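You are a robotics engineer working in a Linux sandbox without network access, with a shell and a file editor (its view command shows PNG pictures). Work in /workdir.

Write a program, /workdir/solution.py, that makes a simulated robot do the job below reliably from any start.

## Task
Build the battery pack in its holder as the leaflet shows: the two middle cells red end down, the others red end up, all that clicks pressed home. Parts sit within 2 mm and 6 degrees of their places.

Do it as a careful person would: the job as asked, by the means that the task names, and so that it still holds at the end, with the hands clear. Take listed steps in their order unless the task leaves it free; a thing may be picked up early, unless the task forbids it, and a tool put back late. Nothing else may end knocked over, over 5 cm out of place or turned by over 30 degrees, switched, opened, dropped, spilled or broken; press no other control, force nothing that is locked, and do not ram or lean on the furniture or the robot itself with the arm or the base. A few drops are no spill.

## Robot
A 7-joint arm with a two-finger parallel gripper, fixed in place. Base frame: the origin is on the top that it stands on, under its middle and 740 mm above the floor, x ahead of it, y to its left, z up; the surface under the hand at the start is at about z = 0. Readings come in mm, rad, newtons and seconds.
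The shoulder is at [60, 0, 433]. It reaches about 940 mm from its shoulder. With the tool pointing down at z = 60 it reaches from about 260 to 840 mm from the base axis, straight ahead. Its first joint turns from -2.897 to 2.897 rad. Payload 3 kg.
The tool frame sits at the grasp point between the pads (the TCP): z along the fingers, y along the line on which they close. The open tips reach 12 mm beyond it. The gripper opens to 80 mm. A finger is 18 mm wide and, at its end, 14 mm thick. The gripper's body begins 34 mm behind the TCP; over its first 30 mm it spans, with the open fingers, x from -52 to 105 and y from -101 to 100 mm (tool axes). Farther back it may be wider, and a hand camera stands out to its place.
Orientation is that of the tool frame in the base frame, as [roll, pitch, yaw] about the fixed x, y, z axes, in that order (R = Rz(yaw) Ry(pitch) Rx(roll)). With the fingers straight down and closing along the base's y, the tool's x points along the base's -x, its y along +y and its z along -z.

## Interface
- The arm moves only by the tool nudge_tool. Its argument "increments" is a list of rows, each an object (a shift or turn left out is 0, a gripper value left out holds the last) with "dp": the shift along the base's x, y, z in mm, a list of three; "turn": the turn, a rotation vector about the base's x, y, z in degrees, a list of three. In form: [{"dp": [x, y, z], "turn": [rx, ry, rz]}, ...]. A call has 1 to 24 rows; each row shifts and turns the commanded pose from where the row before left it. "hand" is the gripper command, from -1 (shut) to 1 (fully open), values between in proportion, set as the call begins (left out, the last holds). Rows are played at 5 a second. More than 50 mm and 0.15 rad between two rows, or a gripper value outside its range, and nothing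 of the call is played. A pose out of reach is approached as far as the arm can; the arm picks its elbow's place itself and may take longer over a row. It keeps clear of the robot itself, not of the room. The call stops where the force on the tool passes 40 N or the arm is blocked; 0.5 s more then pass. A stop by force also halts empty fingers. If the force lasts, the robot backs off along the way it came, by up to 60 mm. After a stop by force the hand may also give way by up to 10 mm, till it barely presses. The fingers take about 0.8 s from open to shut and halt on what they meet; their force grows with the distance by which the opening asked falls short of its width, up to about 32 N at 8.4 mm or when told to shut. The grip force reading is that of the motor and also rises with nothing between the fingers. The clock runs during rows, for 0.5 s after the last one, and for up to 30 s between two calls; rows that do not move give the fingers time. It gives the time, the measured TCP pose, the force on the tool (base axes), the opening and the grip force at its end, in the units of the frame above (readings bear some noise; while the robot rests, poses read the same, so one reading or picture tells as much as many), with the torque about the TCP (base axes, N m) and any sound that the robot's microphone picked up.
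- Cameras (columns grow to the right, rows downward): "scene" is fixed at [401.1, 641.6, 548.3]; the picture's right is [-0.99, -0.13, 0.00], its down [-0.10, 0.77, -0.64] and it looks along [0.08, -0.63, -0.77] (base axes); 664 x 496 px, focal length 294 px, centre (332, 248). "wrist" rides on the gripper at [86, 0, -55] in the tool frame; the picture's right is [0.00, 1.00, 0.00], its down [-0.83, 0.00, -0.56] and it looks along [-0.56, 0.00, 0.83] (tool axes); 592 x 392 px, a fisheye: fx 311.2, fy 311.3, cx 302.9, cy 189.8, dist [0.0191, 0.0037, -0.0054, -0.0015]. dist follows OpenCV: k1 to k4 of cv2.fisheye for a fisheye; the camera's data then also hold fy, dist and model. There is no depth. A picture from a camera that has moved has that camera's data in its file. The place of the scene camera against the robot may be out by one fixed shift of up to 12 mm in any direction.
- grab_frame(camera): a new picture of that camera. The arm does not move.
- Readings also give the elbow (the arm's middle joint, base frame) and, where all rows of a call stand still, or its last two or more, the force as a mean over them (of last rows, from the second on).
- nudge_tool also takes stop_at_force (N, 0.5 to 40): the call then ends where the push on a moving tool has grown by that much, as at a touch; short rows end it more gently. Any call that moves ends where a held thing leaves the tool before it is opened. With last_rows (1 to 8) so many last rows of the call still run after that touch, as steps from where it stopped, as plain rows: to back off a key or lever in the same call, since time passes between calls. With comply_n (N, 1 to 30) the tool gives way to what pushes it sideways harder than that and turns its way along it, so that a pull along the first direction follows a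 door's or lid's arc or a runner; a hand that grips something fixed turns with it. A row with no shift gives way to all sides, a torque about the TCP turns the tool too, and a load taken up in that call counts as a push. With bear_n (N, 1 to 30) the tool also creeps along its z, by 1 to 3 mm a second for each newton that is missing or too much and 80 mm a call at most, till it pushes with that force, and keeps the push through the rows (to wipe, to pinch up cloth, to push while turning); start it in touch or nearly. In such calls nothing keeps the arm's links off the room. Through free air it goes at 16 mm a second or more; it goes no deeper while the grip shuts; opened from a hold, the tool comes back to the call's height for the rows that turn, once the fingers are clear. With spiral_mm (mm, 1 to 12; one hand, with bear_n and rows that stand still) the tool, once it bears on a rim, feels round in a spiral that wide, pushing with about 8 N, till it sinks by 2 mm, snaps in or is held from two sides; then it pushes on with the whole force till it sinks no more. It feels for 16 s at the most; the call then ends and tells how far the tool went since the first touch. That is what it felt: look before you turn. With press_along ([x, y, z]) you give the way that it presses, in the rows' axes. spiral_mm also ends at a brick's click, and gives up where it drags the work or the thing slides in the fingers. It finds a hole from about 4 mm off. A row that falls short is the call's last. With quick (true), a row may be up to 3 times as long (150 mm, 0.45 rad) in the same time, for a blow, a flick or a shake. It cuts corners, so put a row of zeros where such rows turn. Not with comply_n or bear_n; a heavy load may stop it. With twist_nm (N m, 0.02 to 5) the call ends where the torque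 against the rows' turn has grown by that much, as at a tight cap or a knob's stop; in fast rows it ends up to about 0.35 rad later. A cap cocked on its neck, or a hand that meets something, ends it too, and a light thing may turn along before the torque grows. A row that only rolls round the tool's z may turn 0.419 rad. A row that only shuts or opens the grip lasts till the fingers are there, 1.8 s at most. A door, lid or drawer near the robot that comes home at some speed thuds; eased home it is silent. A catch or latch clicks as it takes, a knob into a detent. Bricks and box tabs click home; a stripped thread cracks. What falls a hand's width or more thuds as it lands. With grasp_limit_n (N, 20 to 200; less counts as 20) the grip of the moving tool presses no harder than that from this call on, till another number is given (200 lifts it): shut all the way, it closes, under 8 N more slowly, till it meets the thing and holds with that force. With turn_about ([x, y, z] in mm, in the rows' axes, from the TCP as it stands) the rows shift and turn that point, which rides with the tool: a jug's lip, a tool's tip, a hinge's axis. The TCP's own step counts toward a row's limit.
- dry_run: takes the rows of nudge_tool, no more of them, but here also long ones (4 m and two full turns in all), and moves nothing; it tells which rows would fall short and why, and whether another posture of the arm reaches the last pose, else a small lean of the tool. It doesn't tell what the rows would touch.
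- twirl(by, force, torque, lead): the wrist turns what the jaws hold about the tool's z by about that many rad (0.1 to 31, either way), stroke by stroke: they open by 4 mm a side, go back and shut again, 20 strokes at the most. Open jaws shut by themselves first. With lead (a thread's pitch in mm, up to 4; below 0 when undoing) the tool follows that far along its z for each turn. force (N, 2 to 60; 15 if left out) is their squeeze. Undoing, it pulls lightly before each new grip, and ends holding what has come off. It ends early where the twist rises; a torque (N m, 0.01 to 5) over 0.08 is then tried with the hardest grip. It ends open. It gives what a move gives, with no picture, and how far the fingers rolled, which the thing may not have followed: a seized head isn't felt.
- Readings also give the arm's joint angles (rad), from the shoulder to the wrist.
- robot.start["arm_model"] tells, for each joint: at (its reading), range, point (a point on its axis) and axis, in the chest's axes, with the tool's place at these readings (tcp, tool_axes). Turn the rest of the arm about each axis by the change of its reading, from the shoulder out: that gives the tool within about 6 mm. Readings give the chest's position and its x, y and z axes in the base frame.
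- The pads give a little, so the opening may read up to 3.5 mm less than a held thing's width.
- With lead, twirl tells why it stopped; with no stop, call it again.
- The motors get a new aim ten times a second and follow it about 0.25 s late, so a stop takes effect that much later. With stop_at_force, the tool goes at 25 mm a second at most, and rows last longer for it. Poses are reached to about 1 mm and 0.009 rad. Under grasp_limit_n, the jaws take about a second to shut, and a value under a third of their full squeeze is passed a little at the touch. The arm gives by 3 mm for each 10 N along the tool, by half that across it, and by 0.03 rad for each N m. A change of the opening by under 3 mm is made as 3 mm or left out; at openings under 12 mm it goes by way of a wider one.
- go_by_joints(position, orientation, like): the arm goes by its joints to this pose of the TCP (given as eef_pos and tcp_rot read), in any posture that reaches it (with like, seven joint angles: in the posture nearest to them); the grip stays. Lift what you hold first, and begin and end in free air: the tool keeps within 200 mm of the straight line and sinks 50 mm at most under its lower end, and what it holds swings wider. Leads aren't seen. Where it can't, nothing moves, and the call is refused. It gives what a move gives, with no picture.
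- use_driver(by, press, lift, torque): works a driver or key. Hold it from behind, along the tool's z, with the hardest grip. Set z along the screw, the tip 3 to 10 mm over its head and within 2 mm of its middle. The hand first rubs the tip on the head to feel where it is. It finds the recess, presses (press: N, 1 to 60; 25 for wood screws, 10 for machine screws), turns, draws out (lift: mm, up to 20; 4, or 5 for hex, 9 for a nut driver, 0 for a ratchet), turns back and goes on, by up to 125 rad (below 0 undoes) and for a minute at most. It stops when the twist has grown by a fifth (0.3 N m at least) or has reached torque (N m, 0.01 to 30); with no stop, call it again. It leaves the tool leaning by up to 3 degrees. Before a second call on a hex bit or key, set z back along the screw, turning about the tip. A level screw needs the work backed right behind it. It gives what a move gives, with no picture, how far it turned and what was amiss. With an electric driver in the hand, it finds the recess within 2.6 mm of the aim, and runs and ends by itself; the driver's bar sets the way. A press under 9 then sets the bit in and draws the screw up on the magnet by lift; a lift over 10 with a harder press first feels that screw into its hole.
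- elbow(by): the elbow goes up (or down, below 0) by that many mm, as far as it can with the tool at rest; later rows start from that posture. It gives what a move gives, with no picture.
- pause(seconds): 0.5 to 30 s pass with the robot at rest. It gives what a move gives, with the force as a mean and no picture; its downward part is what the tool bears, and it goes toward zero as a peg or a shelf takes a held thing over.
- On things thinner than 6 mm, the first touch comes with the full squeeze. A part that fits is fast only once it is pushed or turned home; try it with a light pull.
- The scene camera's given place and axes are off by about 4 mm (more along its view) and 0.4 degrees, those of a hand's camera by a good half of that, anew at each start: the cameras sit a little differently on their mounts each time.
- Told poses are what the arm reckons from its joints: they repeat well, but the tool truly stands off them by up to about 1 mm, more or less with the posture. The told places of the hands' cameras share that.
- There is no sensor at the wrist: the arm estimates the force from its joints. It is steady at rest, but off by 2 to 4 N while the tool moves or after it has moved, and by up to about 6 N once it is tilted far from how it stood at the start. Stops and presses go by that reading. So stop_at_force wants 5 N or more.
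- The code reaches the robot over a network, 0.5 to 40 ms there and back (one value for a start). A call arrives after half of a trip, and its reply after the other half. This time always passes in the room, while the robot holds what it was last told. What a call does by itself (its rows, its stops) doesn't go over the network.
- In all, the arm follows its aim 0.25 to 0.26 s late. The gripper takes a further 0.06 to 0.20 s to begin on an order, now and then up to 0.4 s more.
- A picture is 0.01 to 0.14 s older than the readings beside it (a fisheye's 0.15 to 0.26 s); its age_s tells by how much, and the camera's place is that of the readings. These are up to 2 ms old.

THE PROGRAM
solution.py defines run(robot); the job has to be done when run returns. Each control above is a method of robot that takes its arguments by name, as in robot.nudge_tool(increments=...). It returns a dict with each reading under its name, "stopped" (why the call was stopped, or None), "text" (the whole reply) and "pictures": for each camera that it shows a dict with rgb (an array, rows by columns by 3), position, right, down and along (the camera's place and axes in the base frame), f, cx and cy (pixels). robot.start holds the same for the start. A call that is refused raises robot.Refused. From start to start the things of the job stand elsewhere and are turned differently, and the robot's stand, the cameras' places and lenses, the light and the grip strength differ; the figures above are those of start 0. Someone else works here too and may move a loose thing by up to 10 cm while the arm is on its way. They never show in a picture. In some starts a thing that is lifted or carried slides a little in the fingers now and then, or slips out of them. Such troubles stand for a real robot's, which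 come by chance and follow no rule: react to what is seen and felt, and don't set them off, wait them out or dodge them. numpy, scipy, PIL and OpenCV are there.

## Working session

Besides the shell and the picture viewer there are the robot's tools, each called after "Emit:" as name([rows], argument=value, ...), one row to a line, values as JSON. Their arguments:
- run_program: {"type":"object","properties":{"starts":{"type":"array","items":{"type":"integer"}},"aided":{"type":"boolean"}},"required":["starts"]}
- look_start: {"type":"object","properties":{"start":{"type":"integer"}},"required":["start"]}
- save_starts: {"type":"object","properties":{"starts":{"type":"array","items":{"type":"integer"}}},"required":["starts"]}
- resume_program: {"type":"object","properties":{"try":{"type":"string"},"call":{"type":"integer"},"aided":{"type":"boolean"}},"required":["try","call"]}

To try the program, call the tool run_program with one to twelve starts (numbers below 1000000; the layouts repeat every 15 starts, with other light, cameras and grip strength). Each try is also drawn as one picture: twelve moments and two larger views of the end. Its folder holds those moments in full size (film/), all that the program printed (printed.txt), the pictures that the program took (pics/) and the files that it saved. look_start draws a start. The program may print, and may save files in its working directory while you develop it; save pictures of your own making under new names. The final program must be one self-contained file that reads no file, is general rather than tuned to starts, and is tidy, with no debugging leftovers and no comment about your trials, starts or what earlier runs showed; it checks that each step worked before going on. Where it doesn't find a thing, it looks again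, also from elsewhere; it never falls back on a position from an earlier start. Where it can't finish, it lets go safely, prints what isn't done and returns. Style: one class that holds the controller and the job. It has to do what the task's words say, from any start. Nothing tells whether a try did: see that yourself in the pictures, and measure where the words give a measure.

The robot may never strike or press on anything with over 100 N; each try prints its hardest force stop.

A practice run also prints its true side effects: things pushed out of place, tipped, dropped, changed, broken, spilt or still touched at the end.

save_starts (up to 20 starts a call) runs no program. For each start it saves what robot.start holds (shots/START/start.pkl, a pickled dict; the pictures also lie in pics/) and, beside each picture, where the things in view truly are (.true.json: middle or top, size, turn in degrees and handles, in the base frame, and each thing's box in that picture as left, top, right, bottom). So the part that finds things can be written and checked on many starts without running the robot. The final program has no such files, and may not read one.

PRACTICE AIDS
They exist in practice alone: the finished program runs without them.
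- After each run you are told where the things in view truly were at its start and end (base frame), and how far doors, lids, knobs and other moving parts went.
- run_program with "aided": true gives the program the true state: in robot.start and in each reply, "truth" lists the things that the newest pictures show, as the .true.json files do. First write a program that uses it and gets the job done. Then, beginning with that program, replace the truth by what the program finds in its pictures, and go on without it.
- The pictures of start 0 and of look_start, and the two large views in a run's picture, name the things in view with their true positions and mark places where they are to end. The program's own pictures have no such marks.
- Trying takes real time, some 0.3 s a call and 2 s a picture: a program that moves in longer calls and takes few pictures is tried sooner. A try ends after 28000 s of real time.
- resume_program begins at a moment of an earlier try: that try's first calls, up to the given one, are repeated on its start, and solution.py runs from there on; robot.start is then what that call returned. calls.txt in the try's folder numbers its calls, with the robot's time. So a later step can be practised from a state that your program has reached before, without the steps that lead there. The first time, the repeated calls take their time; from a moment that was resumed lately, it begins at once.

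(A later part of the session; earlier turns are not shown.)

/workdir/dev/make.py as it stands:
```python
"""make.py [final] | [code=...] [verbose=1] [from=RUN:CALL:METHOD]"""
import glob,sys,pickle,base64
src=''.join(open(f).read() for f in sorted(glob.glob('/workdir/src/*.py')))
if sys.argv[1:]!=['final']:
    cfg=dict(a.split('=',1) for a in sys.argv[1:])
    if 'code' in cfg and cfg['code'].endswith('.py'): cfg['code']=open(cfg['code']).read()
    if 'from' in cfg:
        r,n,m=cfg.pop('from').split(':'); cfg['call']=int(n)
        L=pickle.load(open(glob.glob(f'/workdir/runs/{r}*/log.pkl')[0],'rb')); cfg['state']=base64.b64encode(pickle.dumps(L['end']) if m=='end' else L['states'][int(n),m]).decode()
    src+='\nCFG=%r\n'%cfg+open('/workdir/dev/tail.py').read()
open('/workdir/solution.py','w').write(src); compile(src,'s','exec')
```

```bash
cd /workdir && python dev/make.py final && python -m py_compile solution.py && wc solution.py && awk 'length>120' solution.py | wc -l && ls src && diff /tmp/final_042.py solution.py
```

```text
 1677 12364 94891 solution.py
32
00_head.py
10_geometry.py
20_models.py
30_vision.py
40_arm.py
50_grasps.py
60_builder.py
2a3
> from itertools import product
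20a22
> BEARING = {"bear_n": 10, "press_along": [0, 0, -1]}   # a light, steady push downwards
748c750
<     if results and shape.radius > 35:   # rows of bores also match one pitch further on
---
>     if results:   # rows of bores also match one pitch further on, and an outline also when turned half round
750c752,754
<         results += [judged(T @ pose(p=X * PITCH * side), near, tilt) for side in SIDES]
---
>         twins = [T @ pose(p=X * PITCH * side) for side in SIDES if shape.radius > 35]
>         twins += [P for P in variants(shape, T, rests or []) if angle(P, T) > 1 and abs(P.T @ T)[:3, :3].trace() > 2.9]
>         results += [judged(P, near, tilt) for P in twins]
850c854
<     for heading, tilt, depth in grid(range(0, 360, 15), np.arange(-30, 53, 7.5), (3.4, 6, 10)):
---
>     for heading, tilt, depth in grid(range(0, 360, 15), np.arange(-52.5, 31, 7.5), (3.4, 6, 10)):
963c967
<         """Goes to a pose in free air by the joints, rising and keeping off the plinth as far as is needed."""
---
>         """Goes to a pose in free air by the joints, rising, and backing off the plinth or the leaflet, as far as is needed."""
967,968c971,973
<         for out, height in grid([0, 60], [0, 60, 90, 120, 150, 190, 230, 280, 340, 420]):
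<             ends = np.array([shifted(P, Z * max(height - P[2, 3], 0) + X * out * (P[0, 3] < 330)) for P in (self.tcp, T)])
---
>         for (out, back), height in product([(0, 0), (60, 0), (0, 160)], [0, 60, 90, 120, 150, 190, 230, 280, 340, 420]):
>             ends = np.array([shifted(P, Z * max(height - P[2, 3], 0) + X * out * (P[0, 3] < 330) - P[:3, 2] * [back, back, 0])
>                              for P in (self.tcp, T)])
1412c1417
<                 self.call("nudge_tool", increments=[{"dp": [0, 0, 0]}] * 3, bear_n=10, spiral_mm=3, press_along=[0, 0, -1])
---
>                 self.call("nudge_tool", increments=[{"dp": [0, 0, 0]}] * 3, spiral_mm=3, **BEARING)
1477c1482
<         if not self.tip_out(thing):
---
>         if not self.tip_out(thing) and not self.drag(thing):
1511a1517,1544
>                     return True
>         return False
> 
>     def drag(self, thing):
>         """Draws a thing that no grasp reaches into the open, under the shut fingertips; tells whether it could."""
>         skin, middle = apply(thing.T, thing.shape.skin), apply(thing.T, thing.shape.middle)
>         hand, points, ways = hand_shape(0, 0, 2), self.obstacles(middle, thing), 70 * FACETS[:24:2]
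>         cost = [abs(norm(end) - 540) - norm(points - end, axis=1).min(initial=150) for end in middle + ways]
>         for way in ways[np.argsort(cost)]:
>             if clearance(thing.shape, [shifted(thing.T, way * k / 4) for k in (1, 2, 3, 4)], points).min() < 3:
>                 continue
>             extent, poses = ((skin - middle) @ unit(way)).max(), []
>             for share, tilt, heading in grid([0, .4, .8], [0, -15, 15, -30, 30, -42], range(0, 360, 15)):
>                 R, spot = tool_turn(heading, tilt), middle + unit(way) * share * extent
>                 spot[2] = skin[norm((skin - spot)[:, :2], axis=1) < 14, 2].max(initial=0)
>                 poses.append(pose(R, spot - R @ [9 * np.sign(tilt), 0, 12.3]))
>             for T in np.array(poses)[self.reach(np.array(poses))[1]]:
>                 sunk = min(self.bench + 1 - bottom(hand, T), 0)   # where the fingertips get to if they slide off
>                 path = np.array([shifted(T, way * k + Z * z) for k, z in ((.1, 12), (0, 1), (.5, sunk), (1, sunk), (1, 1))])
>                 if clearance(hand, path, points).min() > 0 and bottom(hand, T) > self.bench and self.reach(path)[1].all():
>                     self.grip(0)
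>                     self.travel(path[0])
>                     self.slide(shifted(T, -Z * 5), 6, stop_at_force=6)
>                     self.call("nudge_tool", increments=[{"dp": [0, 0, 0]}] * 10, **BEARING)
>                     self.slide(shifted(self.aim, way), 25, **BEARING)
>                     self.back_off()
>                     self.grip(50)
>                     thing.T, thing.sure = shifted(thing.T, way), False
```

```bash
cd /workdir && awk '{ if (length>120) print length": "NR }' solution.py | sort -rn | head -10; timeout 300 python dev/sim.py 0 5 2>&1 | tail -20; grep -n "truth\|open(\|pickle\|debug" solution.py
```

```text
134: 844
132: 200
129: 1313
129: 1051
128: 1091
127: 967
127: 1234
126: 972
126: 1204
126: 1182
0 lifts 27 79s boa+18 cel-10 cel-8 cel-11 cel-8 cel+13 fus+14 fus+14 sle+14
5 lifts 30 90s low+14 fus-11 cel-2 cel+3 cel+11 cel+14 SHORT[ 357. -280.   85.] cel+14 SHORT[ 357. -280.   85.] upp+11 wid+11 fus+14 ind+14 sle+10
```

```bash
cd /workdir && cat src/60_builder.py
```

```text
# ---------------------------------------------------------------- the controller and the job

class PackBuilder:
    """Finds the parts with the wrist camera and builds the pack from them, checking each step."""

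    def __init__(self, robot):
        self.robot, self.arm, self.rng = robot, make_arm(robot.start), np.random.default_rng(0)
        self.mount, self.gains, self.held, self.bench, self.failures = np.eye(4), np.ones(3), None, 0., 0
        self.clicked = False   # whether the part of the present step was heard to go home
        self.things = [SimpleNamespace(name=name, shape=SHAPES[name], T=None, last=None, sure=True,
                                       loose=name not in FURNITURE) for name in SEARCH_ORDER]
        self.holder, self.leaflet = self.named("holder")[0], self.named("leaflet")[0]
        self.named("plinth")[0].T = np.eye(4)
        self.read(robot.start)
        self.aim = self.tcp

    def named(self, name):
        return [thing for thing in self.things if thing.name == name]

    def known(self, *without):
        return [t for t in self.things if t.T is not None and not any(t is other for other in without)]

    def loose(self, *without):
        return [thing for thing in self.known(*without) if thing.loose]

    def scenery(self, *without):
        return [(thing.shape, thing.T) for thing in self.known(*without)]

    # ------------------------------------------------------------ moving

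    def read(self, reply):
        self.reply, self.q, self.opening = reply, np.array(reply["joint angles"]), reply["gripper_width"]
        self.tcp = pose(Rotation.from_euler("xyz", reply["tcp_rot"]).as_matrix(), reply["eef_pos"])
        self.force, heard = np.array(reply["ft_force"]), str(reply.get("heard"))
        if "snap" in heard or "pop" in heard:
            self.clicked = heard.rfind("snap") > heard.rfind("pop")
        if self.held:
            self.held.T = self.tcp @ self.held.in_hand

    def call(self, control, **arguments):
        """Works a control of the robot; tells why it stopped early, if it did."""
        self.read(getattr(self.robot, control)(**arguments))
        thing, stopped = self.held, self.reply["stopped"]
        if thing and (self.opening < .3 * thing.width or "left the tool" in (stopped or "")):
            self.held, self.aim = None, self.tcp
            self.forget(thing)
            raise RuntimeError(f"the {thing.name} slipped out of the fingers")
        return stopped

    def slide(self, T, speed=150, **options):
        """Goes to a pose in a straight line; tells whether nothing stopped it."""
        shift, spin = T[:3, 3] - self.aim[:3, 3], np.degrees(rotvec(T[:3, :3] @ self.aim[:3, :3].T))
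        count = int(max(norm(shift) / (speed / 5), norm(spin) / 6)) + 1
        rows = [{"dp": (shift / count).tolist(), "turn": (spin / count).tolist()}] * count
        stopped = any(self.call("nudge_tool", increments=rows[i:i + 24], **options) for i in range(0, count, 24))
        way = unit(shift)
        self.aim = shifted(T, way * (way @ (self.tcp[:3, 3] - T[:3, 3]))) if stopped else T
        return not stopped

    def grip(self, opening):
        """Sets the fingers' opening; tells whether nothing stopped them."""
        stopped = self.call("nudge_tool", increments=[{"dp": [0, 0, 0]}] * 3, hand=min(opening, 80) / 40 - 1)
        if "force" in (stopped or ""):
            self.aim = self.tcp
        return not stopped

    def hand(self):
        return hand_shape(round(self.opening), round(self.opening))

    def obstacles(self, around, *without, reach=330):
        """Surface points of the known things near a place."""
        points = np.vstack([apply(T, shape.skin) for shape, T in self.scenery(self.held, *without)])
        return points[norm(points[:, :2] - around[:2], axis=1) < reach]

    def reach(self, poses, seed=None):
        """Joint angles for poses, and whether the arm gets there clear of the leaflet and the wall."""
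        q, good = inverse(self.arm, poses, seed)
        return q, good & self.arm_clear(q)

    def arm_clear(self, q, margin=10):
        """Whether the arm keeps off the wall, the leaflet, the plinth and what stands on the bench."""
        if self.holder.T is None:
            return np.ones(len(q), bool)
        tool, joints, _ = forward(self.arm, q)
        elbow, wrist, tip = joints[:, 3], joints[:, 5], tool[:, :3, 3]
        balls = np.stack([elbow, (elbow + wrist) / 2, (elbow + 3 * wrist) / 4, wrist, tip - 200 * tool[:, :3, 2], tip], 1)
        near = apply(inv(self.holder.T), balls)
        good = (near[..., 1] < WALL - 100 - margin).all(1)
        good &= (near[:, :5, 2] > np.where(norm(near[:, :5, :2], axis=2) < 120, 180, 115) + margin).all(1)
        for thing in self.leaflet, self.named("plinth")[0]:
            if thing.T is not None:
                good &= (distance(thing.shape, apply(inv(thing.T), balls[:, 2:5])) > 70 + margin).all(1)
        return good

    def room(self, poses, most, floor=0):
        """How near the hand and what it holds come to the bench or to other things, at each pose."""
        points = self.obstacles(poses[len(poses) // 2, :3, 3], reach=2000)
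        bodies = [(self.hand(), poses)] + ([(self.held.shape, poses @ self.held.in_hand)] if self.held else [])
        points = points[points[:, 2] > min(bottom(shape, at).min() for shape, at in bodies) - most]
        return np.min([np.minimum(clearance(shape, at, points, most), bottom(shape, at) - floor) for shape, at in bodies], 0)

    def travel(self, T, detour=True):
        """Goes to a pose in free air by the joints, rising, and backing off the plinth or the leaflet, as far as is needed."""
        (goal,), _ = inverse(self.arm, T[None])
        least = 18. if self.held or norm((T - self.tcp)[:2, 3]) < 40 else 80.
        tightest = min(self.room(np.array([self.tcp, T]), 6.).min() - 1.5, 3)
        for (out, back), height in product([(0, 0), (60, 0), (0, 160)], [0, 60, 90, 120, 150, 190, 230, 280, 340, 420]):
            ends = np.array([shifted(P, Z * max(height - P[2, 3], 0) + X * out * (P[0, 3] < 330) - P[:3, 2] * [back, back, 0])
                             for P in (self.tcp, T)])
            (up, over), _ = inverse(self.arm, ends, np.array([self.q, goal]))
            path = np.linspace(up, over, int(abs(over - up).max() / .04) + 3)
            lifts = np.vstack([np.linspace(self.q, up, 8), np.linspace(over, goal, 8)])
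            if (self.arm_clear(path, 0).all() and self.room(forward(self.arm, path)[0], 18., least - 18).min() >= 18
                    and self.room(forward(self.arm, lifts)[0], 6.).min() >= tightest):
                legs = int((abs(over - up) / ([.8] * 6 + [2.4])).max()) + 1
                stops = [up, *np.linspace(up, over, legs + 1)[1:], goal]
                if all(self.swing(q) for q, before in zip(stops, [self.q] + stops) if abs(q - before).max() > .004):
                    return
        if not detour:
            raise RuntimeError("no free way was found for the arm")
        self.travel(pose(tool_turn(0), (450, 0, 400)), False)
        self.travel(T, False)

    def swing(self, q):
        """Goes to a posture; tells whether the robot agreed to."""
        T = forward(self.arm, q[None])[0][0]
        try:
            stopped = self.call("go_by_joints", position=T[:3, 3].tolist(), like=q.tolist(),
                                orientation=Rotation.from_matrix(T[:3, :3]).as_euler("xyz").tolist())
        except self.robot.Refused:
            return angle(T, self.aim) < 20 and self.slide(T, 25, stop_at_force=10)
        self.aim = self.tcp if stopped else T
        if stopped:
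            raise RuntimeError(f"the arm was stopped on its way: {stopped}")
        return True

    # ------------------------------------------------------------ looking

    def look(self):
        self.call("pause", seconds=.5)
        picture = self.robot.grab_frame(camera="wrist")["pictures"]["wrist"]
        return make_view(picture, self.mount, self.gains, (self.hand(), self.tcp))

    def look_at(self, point, distance, heading=None, tilt=-10, unlike=None, side=None):
        """A picture of a point from about this distance, heading and tilt, from unlike another view, or from a side."""
        radial = np.degrees(np.arctan2(point[1], point[0] - 60))
        turns, tilts, ranges = grid(np.arange(-150, 181, 30), np.arange(-58, 39, 12), [1, 1.25, 1.6]).T
        R = np.array([tool_turn(radial + a, b) for a, b in zip(turns, tilts)])
        eyes = point - R @ SIGHT * distance * ranges[:, None]
        poses, ways = np.array([pose(r, eye - r @ CAMERA) for r, eye in zip(R, eyes)]), unit(eyes - point)
        q, good = self.reach(poses)
        good &= self.room(poses, 30.) >= 30
        cost = abs(tilts - tilt) / 20 + 4 * ranges + abs(q - self.q).sum(1) / 3 + 100 * ~good
        for shape, T in self.scenery():
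            if shape.radius > 30 and overlap(SHAPES["cap"], pose(p=point), [(shape, T)]) < 1:
                cost += 6 * (cast(shape, T, point, ways)[0] < distance)
        if heading is not None:
            cost += abs(turns - heading) / 10
        if unlike:
            cost += 15 * np.maximum(ways @ unit(unlike.T[:3, 3] - point) - .75, 0)
        if side is not None:
            cost += 20 * np.maximum(.65 - ways @ side, 0)
        if cost.min() < 100:
            self.travel(poses[cost.argmin()])
        return self.look()

    def look_twice(self, point, distance=185, tilt=-10, side=None):
        first = self.look_at(point, distance, tilt=tilt, side=side)
        return [first, self.look_at(point, distance, tilt=tilt, unlike=first)]

    def forget(self, thing):
        if thing.T is not None:
            thing.T, thing.last, thing.sure = None, apply(thing.T, thing.shape.middle), False

    def find(self, name, views, around=None):
        """Searches views for the missing things of a name; one that got lost may lie any way up."""
        shape = SHAPES[name]
        for _ in range(3):
            missing, others = [thing for thing in self.named(name) if thing.T is None], self.scenery()
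            if not missing:
                return
            before, usual = len(missing), all(thing.sure for thing in missing)
            backdrops, groups, results = [backdrop(view, others) for view in views], 6 if name == "holder" else 1, []
            for rests in filter(None, (RESTS[name][:1], [] if usual else RESTS[name][1:])):
                guesses = candidates(shape, rests, self.places(shape, around), backdrops, groups * (2 * before + 1))
                for k in range(groups):
                    results += refine(shape, guesses[k::groups], backdrops, others, self.rng, None, name in LEANING or not usual)
            filled = [(FILLED_SLEEVE, thing.T) for thing in self.loose() if thing.name == "sleeve"]
            for score, T in sorted(results, key=lambda result: -result[0]):
                if missing and score > LEAST.get(name, .4) and overlap(shape, T, self.scenery() + filled) < 8:
                    missing.pop().T = T
            if len(missing) == before:
                return

    def places(self, shape, around=None):
        """A grid of the places, on the bench and on the pack, where a shape may lie."""
        gap = np.clip(np.sort(shape.high - shape.low)[1] / 3.5, 5, 18)
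        if self.holder.T is None:
            places = grid(np.arange(0, 850, gap), np.arange(-800, 800, gap), [0])
            return places[abs(norm(places, axis=1) - 550) < 270]
        places = apply(self.holder.T, grid(np.arange(-600, 600, gap), np.arange(-240, 330, gap), [0]))
        for thing in self.known():
            if thing.name in ("plinth", "leaflet", "bin"):
                places = places[distance(thing.shape, apply(inv(thing.T), places + 80 * Z)) > 0]
        pack = np.vstack([apply(t.T, t.shape.skin) for t in self.known() if not t.loose and t.shape.radius < 80])
        tops = places[norm(places - self.holder.T[:3, 3], axis=1) < 50]
        tops[:, 2] = [pack[norm(pack[:, :2] - top[:2], axis=1) < 8, 2].max(initial=0) for top in tops]
        places = np.vstack([places, tops[tops[:, 2] > 14]])
        return places if around is None else places[norm((places - around)[:, :2], axis=1) < 190]

    def find_holder(self):
        """Finds the holder and the leaflet behind it, and calibrates the camera on the holder."""
        self.slide(shifted(self.tcp, Z * max(400 - self.tcp[2, 3], 0)))
        views = []
        for headings, tilt in ((60, 0, -60), -8), ((-90, -30, 30, 90), -20):
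            if self.holder.T is None:
                for heading in headings:
                    self.travel(pose(tool_turn(heading, tilt), (430, 0, 430)))
                    views.append(self.look())
                self.balance(views)
                self.find("holder", views)
        if self.holder.T is None:
            raise RuntimeError("the holder was not found")
        middle = self.holder.T[:3, 3]
        views.append(self.look_at(apply(self.holder.T, (0, 120, 0)), 480, tilt=-34))
        self.leaflet.T, self.named("bin")[0].T = find_leaflet(self.holder.T, views), self.holder.T
        for heading, tilt, distance in (90, 2, 230), (90, -34, 240), (0, -34, 240), (0, 2, 230), (-90, -34, 240), (-90, 2, 230):
            views.append(self.look_at(middle, distance, heading, tilt))
        self.mount, self.holder.T = calibrate(self.holder.shape, self.holder.T, views)
        self.bench = self.holder.T[2, 3]
        self.balance(views)
        self.leaflet.T = find_leaflet(self.holder.T, views)

    def balance(self, views):
        """Takes the colour cast out of these and all later views, by the holder's white or else by what is brightest."""
        if self.holder.T is None:
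            pixels = np.vstack([view.rgb.reshape(-1, 3) for view in views])
            whites, usual = pixels[pixels.min(1) >= np.percentile(pixels.min(1), 98)], [.983, 1, .984]
        else:
            spots = apply(self.holder.T, grid([-57, -50, 50, 57], range(-25, 26, 5), [10]))
            whites, usual = np.vstack([lookup(view.rgb, project(view, spots)) for view in views]), [.963, 1, 1.033]
        gains = np.clip(usual / np.median((whites + 1) / (whites[:, 1:2] + 1), 0), .8, 1.25)
        self.gains = self.gains * gains
        for view in views:
            recolour(view, gains)

    def survey(self, close=False):
        """Searches pictures of the whole bench for all that is missing or no longer where it was."""
        xs, ys = (range(-400, 401, 200), (-150, 10, 170)) if close else (range(-375, 376, 250), (-95, 115))
        spots = [(x, y, 0) for k, x in enumerate(xs) for y in ys[::SIDES[k % 2]]]
        spots = apply(self.holder.T, spots + self.rng.uniform(-30, 30, (len(spots), 3)) * [close, close, 0])
        views = [self.look_at(spot, 330 if close else 400, tilt=-28) for spot in spots]
        for thing in self.loose():
            others = self.scenery(thing)
            near = nearest_views([backdrop(view, others) for view in views], apply(thing.T, thing.shape.middle), 3)
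< truncated lines 258-525 >
...back_off()

    def line_up(self, task, seat):
        """Measures the held part and what it goes onto in one picture; gives the tool's pose at the seat."""
        view = self.look()
        moved = self.check_hold(view)
        twisted = task.name not in SOFT and abs(self.opening - self.held.width) > 2.5
        if twisted or (task.name in TIGHT and moved > .8):
            raise RuntimeError(f"the {self.held.name} has moved in the fingers")
        bases = [thing for thing in self.known() if thing.name in task.bases]
        moves = [fit(base.shape, base.T, [view], self.scenery(base), base.T, [1, 1, .2, .1, .1, .5], (8, 4, 2))
                 @ inv(base.T) @ seat for base in bases]
        seen = pose(Rotation.from_matrix([T[:3, :3] for T in moves]).mean().as_matrix(), np.mean(moves, 0)[:3, 3])
        return seen @ inv(self.held.in_hand)

    def push(self, goal, force):
        """Pushes straight down in small steps, till the part clicks or the force is reached."""
        start, idle = self.tcp[:3, 3], self.force
        for _ in range(30):
            drift = self.tcp[:3, 3] - start - (self.force - idle) / STIFFNESS
            if (self.clicked or self.force[2] > force or self.tcp[2, 3] < goal[2, 3] - 3
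                    or not self.slide(shifted(self.aim, -.7 * drift * [1, 1, 0] - 1.2 * Z), 10)):
                return

    def sink(self, task, goal):
        """Lowers the held part into its seat, feeling for the way where it meets a rim; tells whether it went in."""
        depth = goal[2, 3] + task.early + min(task.entry / 2, 3) + task.snaps
        self.slide(shifted(goal, Z * (task.early or -3)), 6, stop_at_force=8)
        for feel in False, True:
            if feel:
                self.call("nudge_tool", increments=[{"dp": [0, 0, 0]}] * 3, spiral_mm=3, **BEARING)
                self.aim = self.tcp
            if task.name in TIGHT:
                self.push(goal, 27)
                self.slide(self.tcp, 25)
            if self.tcp[2, 3] < depth or self.clicked:
                return True
        return False

    def insert(self, task, seat):
        """Brings the held part over its seat, lines it up by sight, sets it in and lets go."""
        thing = self.held
        for _ in range(3):
            self.travel(shifted(seat, Z * (task.entry + 25)) @ inv(thing.in_hand))
            lags = [self.tcp - self.aim]
            for above, speed in (6, 25), (3, 15):
                goal = self.line_up(task, seat)
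                self.slide(shifted(goal, Z * (task.entry + above)), speed, stop_at_force=7)
                lags.append(self.tcp - self.aim)
            if self.sink(task, shifted(goal, -np.mean(lags, 0)[:3, 3] * [.8, .8, 0])):
                self.let_go(3)
                self.back_off()
                thing.T = seat
                return
            self.slide(shifted(goal, Z * (task.entry + 22)), 40)
        raise RuntimeError(f"the {thing.name} would not go in")

    def press(self, thing, task, seat):
        """Pushes a part down with the fingertips; gives how far above its seat it ends."""
        seat, hand = shifted(seat, (thing.T - seat)[:3, 3] * [1, 1, 0]), hand_shape(task.spread, task.spread)
        own, rest = apply(seat, thing.shape.skin), self.obstacles(seat[:3, 3], thing)
        spots = apply(seat, grid(np.arange(-36, 37, 2), [0], [0]))
        poses = np.array([pose(self.holder.T[:3, :3] @ tool_turn(yaw), spot) for spot in spots for yaw in (0, 180, 90, -90)])
        for P in poses:
            under = abs(apply(inv(P), own)[:, :2]) - [0, task.spread / 2]
            P[2, 3] = own[((under >= 0) & (under < [7, 11])).all(1), 2].max(initial=0) + 12.3
        q, good = self.reach(poses)
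        good &= (clearance(hand, shifted(poses, Z * .8), rest) > 0) & (poses[:, 2, 3] > 13)
        if not good.any():
            raise RuntimeError(f"the fingertips can't get at the {thing.name}")
        cost = norm((poses - seat)[:, :2, 3], axis=1) + abs(q[:, 6] - self.q[6]) / 3 + 1e3 * ~good
        goal = poses[np.argmin(cost + 2 * (abs(poses[:, :3, 1] @ seat[:3, 1]) < .5))]
        proud = max((thing.T - seat)[2, 3], 0)
        self.grip(task.spread)
        self.travel(shifted(goal, Z * (proud + 25)))
        if self.slide(shifted(goal, Z * (proud + 5)), 25, stop_at_force=7):
            self.slide(shifted(goal, -Z * 3), 6, stop_at_force=6)
        self.push(goal, 31 if task.snaps else 20)
        left = self.tcp[2, 3] - goal[2, 3]
        self.slide(shifted(goal, Z * (proud + 30)), 60)
        self.grip(50)
        return left

    # ------------------------------------------------------------ the job

    def shift(self, thing, task=None, keep_off=()):
        """Puts a thing down at a free place, or else moves one that is in its way."""
        for ways in pinches, corner_pinches:
            plan = self.plan_shift(thing, task if ways is pinches else None, keep_off, (), ways)
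            if plan:
                self.pick(thing, plan)
                return self.put_down(plan.place)
            if len(keep_off) < 4 and self.make_way(
                    thing, self.plan_shift(thing, None, keep_off, self.movable(thing), ways), keep_off):
                return
        if not self.tip_out(thing) and not self.drag(thing):
            raise RuntimeError(f"no way was found to take the {thing.name}")

    def movable(self, thing):
        """The loose things that this one doesn't lie on."""
        return [other for other in self.loose(thing) if not lies_on(thing, other)]

    def make_way(self, thing, plan, keep_off=()):
        """Moves a thing that is in the way of a plan; tells whether there was one."""
        blockers = self.in_the_way(thing, plan) if plan else []
        if blockers:
            blocker = max(blockers, key=lambda other: apply(other.T, other.shape.skin)[:, 2].max())
            self.locate(blocker)
            self.shift(blocker, None, [thing, *(keep_off or [self.holder])])
        return bool(blockers)

    def tip_out(self, thing):
        """Tips the foot, if a thing lies in it, till that slides out low over a free place; tells whether it did."""
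        foot = self.named("foot")[0]
        if thing is foot or not foot.loose or foot.T is None or not lies_on(thing, foot):
            return False
        self.locate(foot)
        for plan in self.handlings(foot, -1, True):
            for on_edge in self.free_places(foot, plan, [self.holder]):
                tool = on_edge @ plan.G
                tools = shifted(tool, Z * (100 - tool[2, 3])) @ np.array([pose(turn(Y, 25 * side)) for side in SIDES])
                tipped, ready = sorted(tools, key=lambda T: (T @ inv(plan.G))[2, 2])
                if self.reach(tools)[1].all() and self.room(tools, 20.).min() >= 20:
                    self.pick(foot, plan)
                    self.forget(thing)
                    thing.last = on_edge[:3, 3]
                    self.travel(ready)
                    self.slide(tipped)
                    self.call("pause", seconds=1)
                    self.put_down(foot.origin)
                    return True
        return False

    def drag(self, thing):
        """Draws a thing that no grasp reaches into the open, under the shut fingertips; tells whether it could."""
        skin, middle = apply(thing.T, thing.shape.skin), apply(thing.T, thing.shape.middle)
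        hand, points, ways = hand_shape(0, 0, 2), self.obstacles(middle, thing), 70 * FACETS[:24:2]
        cost = [abs(norm(end) - 540) - norm(points - end, axis=1).min(initial=150) for end in middle + ways]
        for way in ways[np.argsort(cost)]:
            if clearance(thing.shape, [shifted(thing.T, way * k / 4) for k in (1, 2, 3, 4)], points).min() < 3:
                continue
            extent, poses = ((skin - middle) @ unit(way)).max(), []
            for share, tilt, heading in grid([0, .4, .8], [0, -15, 15, -30, 30, -42], range(0, 360, 15)):
                R, spot = tool_turn(heading, tilt), middle + unit(way) * share * extent
                spot[2] = skin[norm((skin - spot)[:, :2], axis=1) < 14, 2].max(initial=0)
                poses.append(pose(R, spot - R @ [9 * np.sign(tilt), 0, 12.3]))
            for T in np.array(poses)[self.reach(np.array(poses))[1]]:
                sunk = min(self.bench + 1 - bottom(hand, T), 0)   # where the fingertips get to if they slide off
                path = np.array([shifted(T, way * k + Z * z) for k, z in ((.1, 12), (0, 1), (.5, sunk), (1, sunk), (1, 1))])
                if clearance(hand, path, points).min() > 0 and bottom(hand, T) > self.bench and self.reach(path)[1].all():
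                    self.grip(0)
                    self.travel(path[0])
                    self.slide(shifted(T, -Z * 5), 6, stop_at_force=6)
                    self.call("nudge_tool", increments=[{"dp": [0, 0, 0]}] * 10, **BEARING)
                    self.slide(shifted(self.aim, way), 25, **BEARING)
                    self.back_off()
                    self.grip(50)
                    thing.T, thing.sure = shifted(thing.T, way), False
                    return True
        return False

    def lay_aside(self, thing):
        """Takes a part off whatever it lies on."""
        for _ in range(8):
            self.locate(thing)
            if not self.lies_high(thing):
                return
            self.shift(thing, None, [self.holder, SimpleNamespace(T=thing.T)])
        raise RuntimeError(f"the {thing.name} could not be laid aside")

    def uncover(self):
        """Takes flat parts off whatever they lie on, and looks for what they hid."""
        leaning = [thing for thing in self.things if thing.name in LEANING]
        if any(thing.T is None for thing in leaning):
            self.survey(close=True)
        for thing in leaning:
            if thing.T is None or self.lies_high(thing):
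                self.lay_aside(thing)
        for close in False, True:
            if any(thing.T is None for thing in self.things):
                self.survey(close)

    def lies_high(self, thing):
        return (bottom(thing.shape, thing.T) > 4 or (abs(thing.T[2, :3]).max() < .994 and not is_round(thing.shape))
                or any(lies_on(thing, other) for other in self.known(thing)))

    def nearest_seat(self, thing, task):
        """The one of a step's seats that a part is turned most like, and how far it is beside, above and turned from it."""
        seats = [self.holder.T @ task.seat @ pose(turn(Z, yaw)) for yaw in task.yaws]
        seat = min(seats, key=lambda seat: angle(seat, thing.T))
        off = apply(thing.T, thing.shape.middle) - apply(seat, thing.shape.middle)
        lean = np.degrees(np.arccos(min(seat[:3, 2] @ thing.T[:3, 2], 1)))
        return seat, norm(off[:2]), off[2], lean if is_round(thing.shape) else angle(seat, thing.T)

    def inspect(self, thing):
        """Measures a part that should be in its seat, from two sides."""
        shape, others = thing.shape, self.scenery(thing)
        views = self.look_twice(apply(thing.T, shape.middle) + Z * .4 * (shape.high - shape.low)[2])
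        T = fit(shape, thing.T, views, others, thing.T, [1, 1, 2, 1.5, 1.5, 1.5], (10, 5, 2))
        score = quality(shape, T, [backdrop(view, others) for view in views], others)
        if score > .8 * LEAST.get(thing.name, .4):
            thing.T = T
        else:
            self.locate(thing)

    def settle(self, thing, task):
        """Whether a part is home, after pressing it if it has to click or stands proud."""
        seat, beside, above, turned = self.nearest_seat(thing, task)
        if not self.clicked:
            if beside > 4 or turned > 7 or above > max(task.early + 2, .7 * task.entry + task.snaps):
                return False
            if task.snaps or above > 1.2:
                if self.press(thing, task, seat) > (.6 if task.snaps else 1.2) and not self.clicked:
                    self.inspect(thing)
                    return False
        thing.T, thing.loose = seat, False
        return True

    def choose(self, task):
        """The part for a step: a lost one first, else the one that is nearest to going in."""
        def cost(thing):
            if thing.T is None:
                return -1e4
            beside = self.nearest_seat(thing, task)[1]
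            return abs(norm(thing.T[:3, 3]) - 540) - 500 * thing.T[2, 2] * task.seat[2, 2] - 2000 * (beside < 80)
        return min([thing for thing in self.named(task.name) if thing.loose], key=cost)

    def do(self, task):
        """Carries out a step of the leaflet."""
        for _ in range(8):
            thing = self.choose(task)
            self.locate(thing)
            for other in self.loose(thing):
                if norm((other.T - self.holder.T)[:2, 3]) < 50 or (other.name in LEANING and lies_on(other, thing)):
                    self.lay_aside(other)
                    self.locate(thing)
            if self.settle(thing, task):
                return
            plan = self.plan_insertion(thing, task)
            if plan:
                self.pick(thing, plan)
                self.insert(task, plan.place)
                self.inspect(thing)
                if self.settle(thing, task):
                    return
            elif not self.make_way(thing, self.plan_insertion(thing, task, self.movable(thing))):
                self.shift(thing, task)
        raise RuntimeError(f"the {task.name} is not in its place")

    def recover(self):
        """Puts back what is held and lifts the hand clear."""
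        try:
            if self.held:
                self.held.sure = False
                self.put_down(self.held.origin)
        except RuntimeError:
            if self.held:
                self.let_go()
        self.slide(shifted(self.aim, Z * max(150 - self.aim[2, 3], 0)), 80)

    def persist(self, action, *arguments):
        """Tries something till it works; where it keeps failing, the bench is looked over anew."""
        for self.failures in range(12):
            try:
                if self.failures in (3, 6, 9) and self.holder.T is not None:
                    self.survey()
                return action(*arguments)
            except (RuntimeError, ValueError, self.robot.Refused) as trouble:
                failure = trouble
                self.recover()
        raise RuntimeError(failure)

    def build(self):
        """The whole job."""
        left = list(STEPS)
        try:
            for action in self.find_holder, self.survey, self.uncover:
                self.persist(action)
            while left:
                self.clicked = False
                self.persist(self.do, left[0])
                left.pop(0)
            print("The pack is built.")
        except RuntimeError as trouble:
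            self.recover()
            print(f"Stopped, as {trouble}. Not done: {', '.join(task.name for task in left)}.")
        self.slide(shifted(self.aim, Z * max(250 - self.aim[2, 3], 0)))


def run(robot):
    PackBuilder(robot).build()
```

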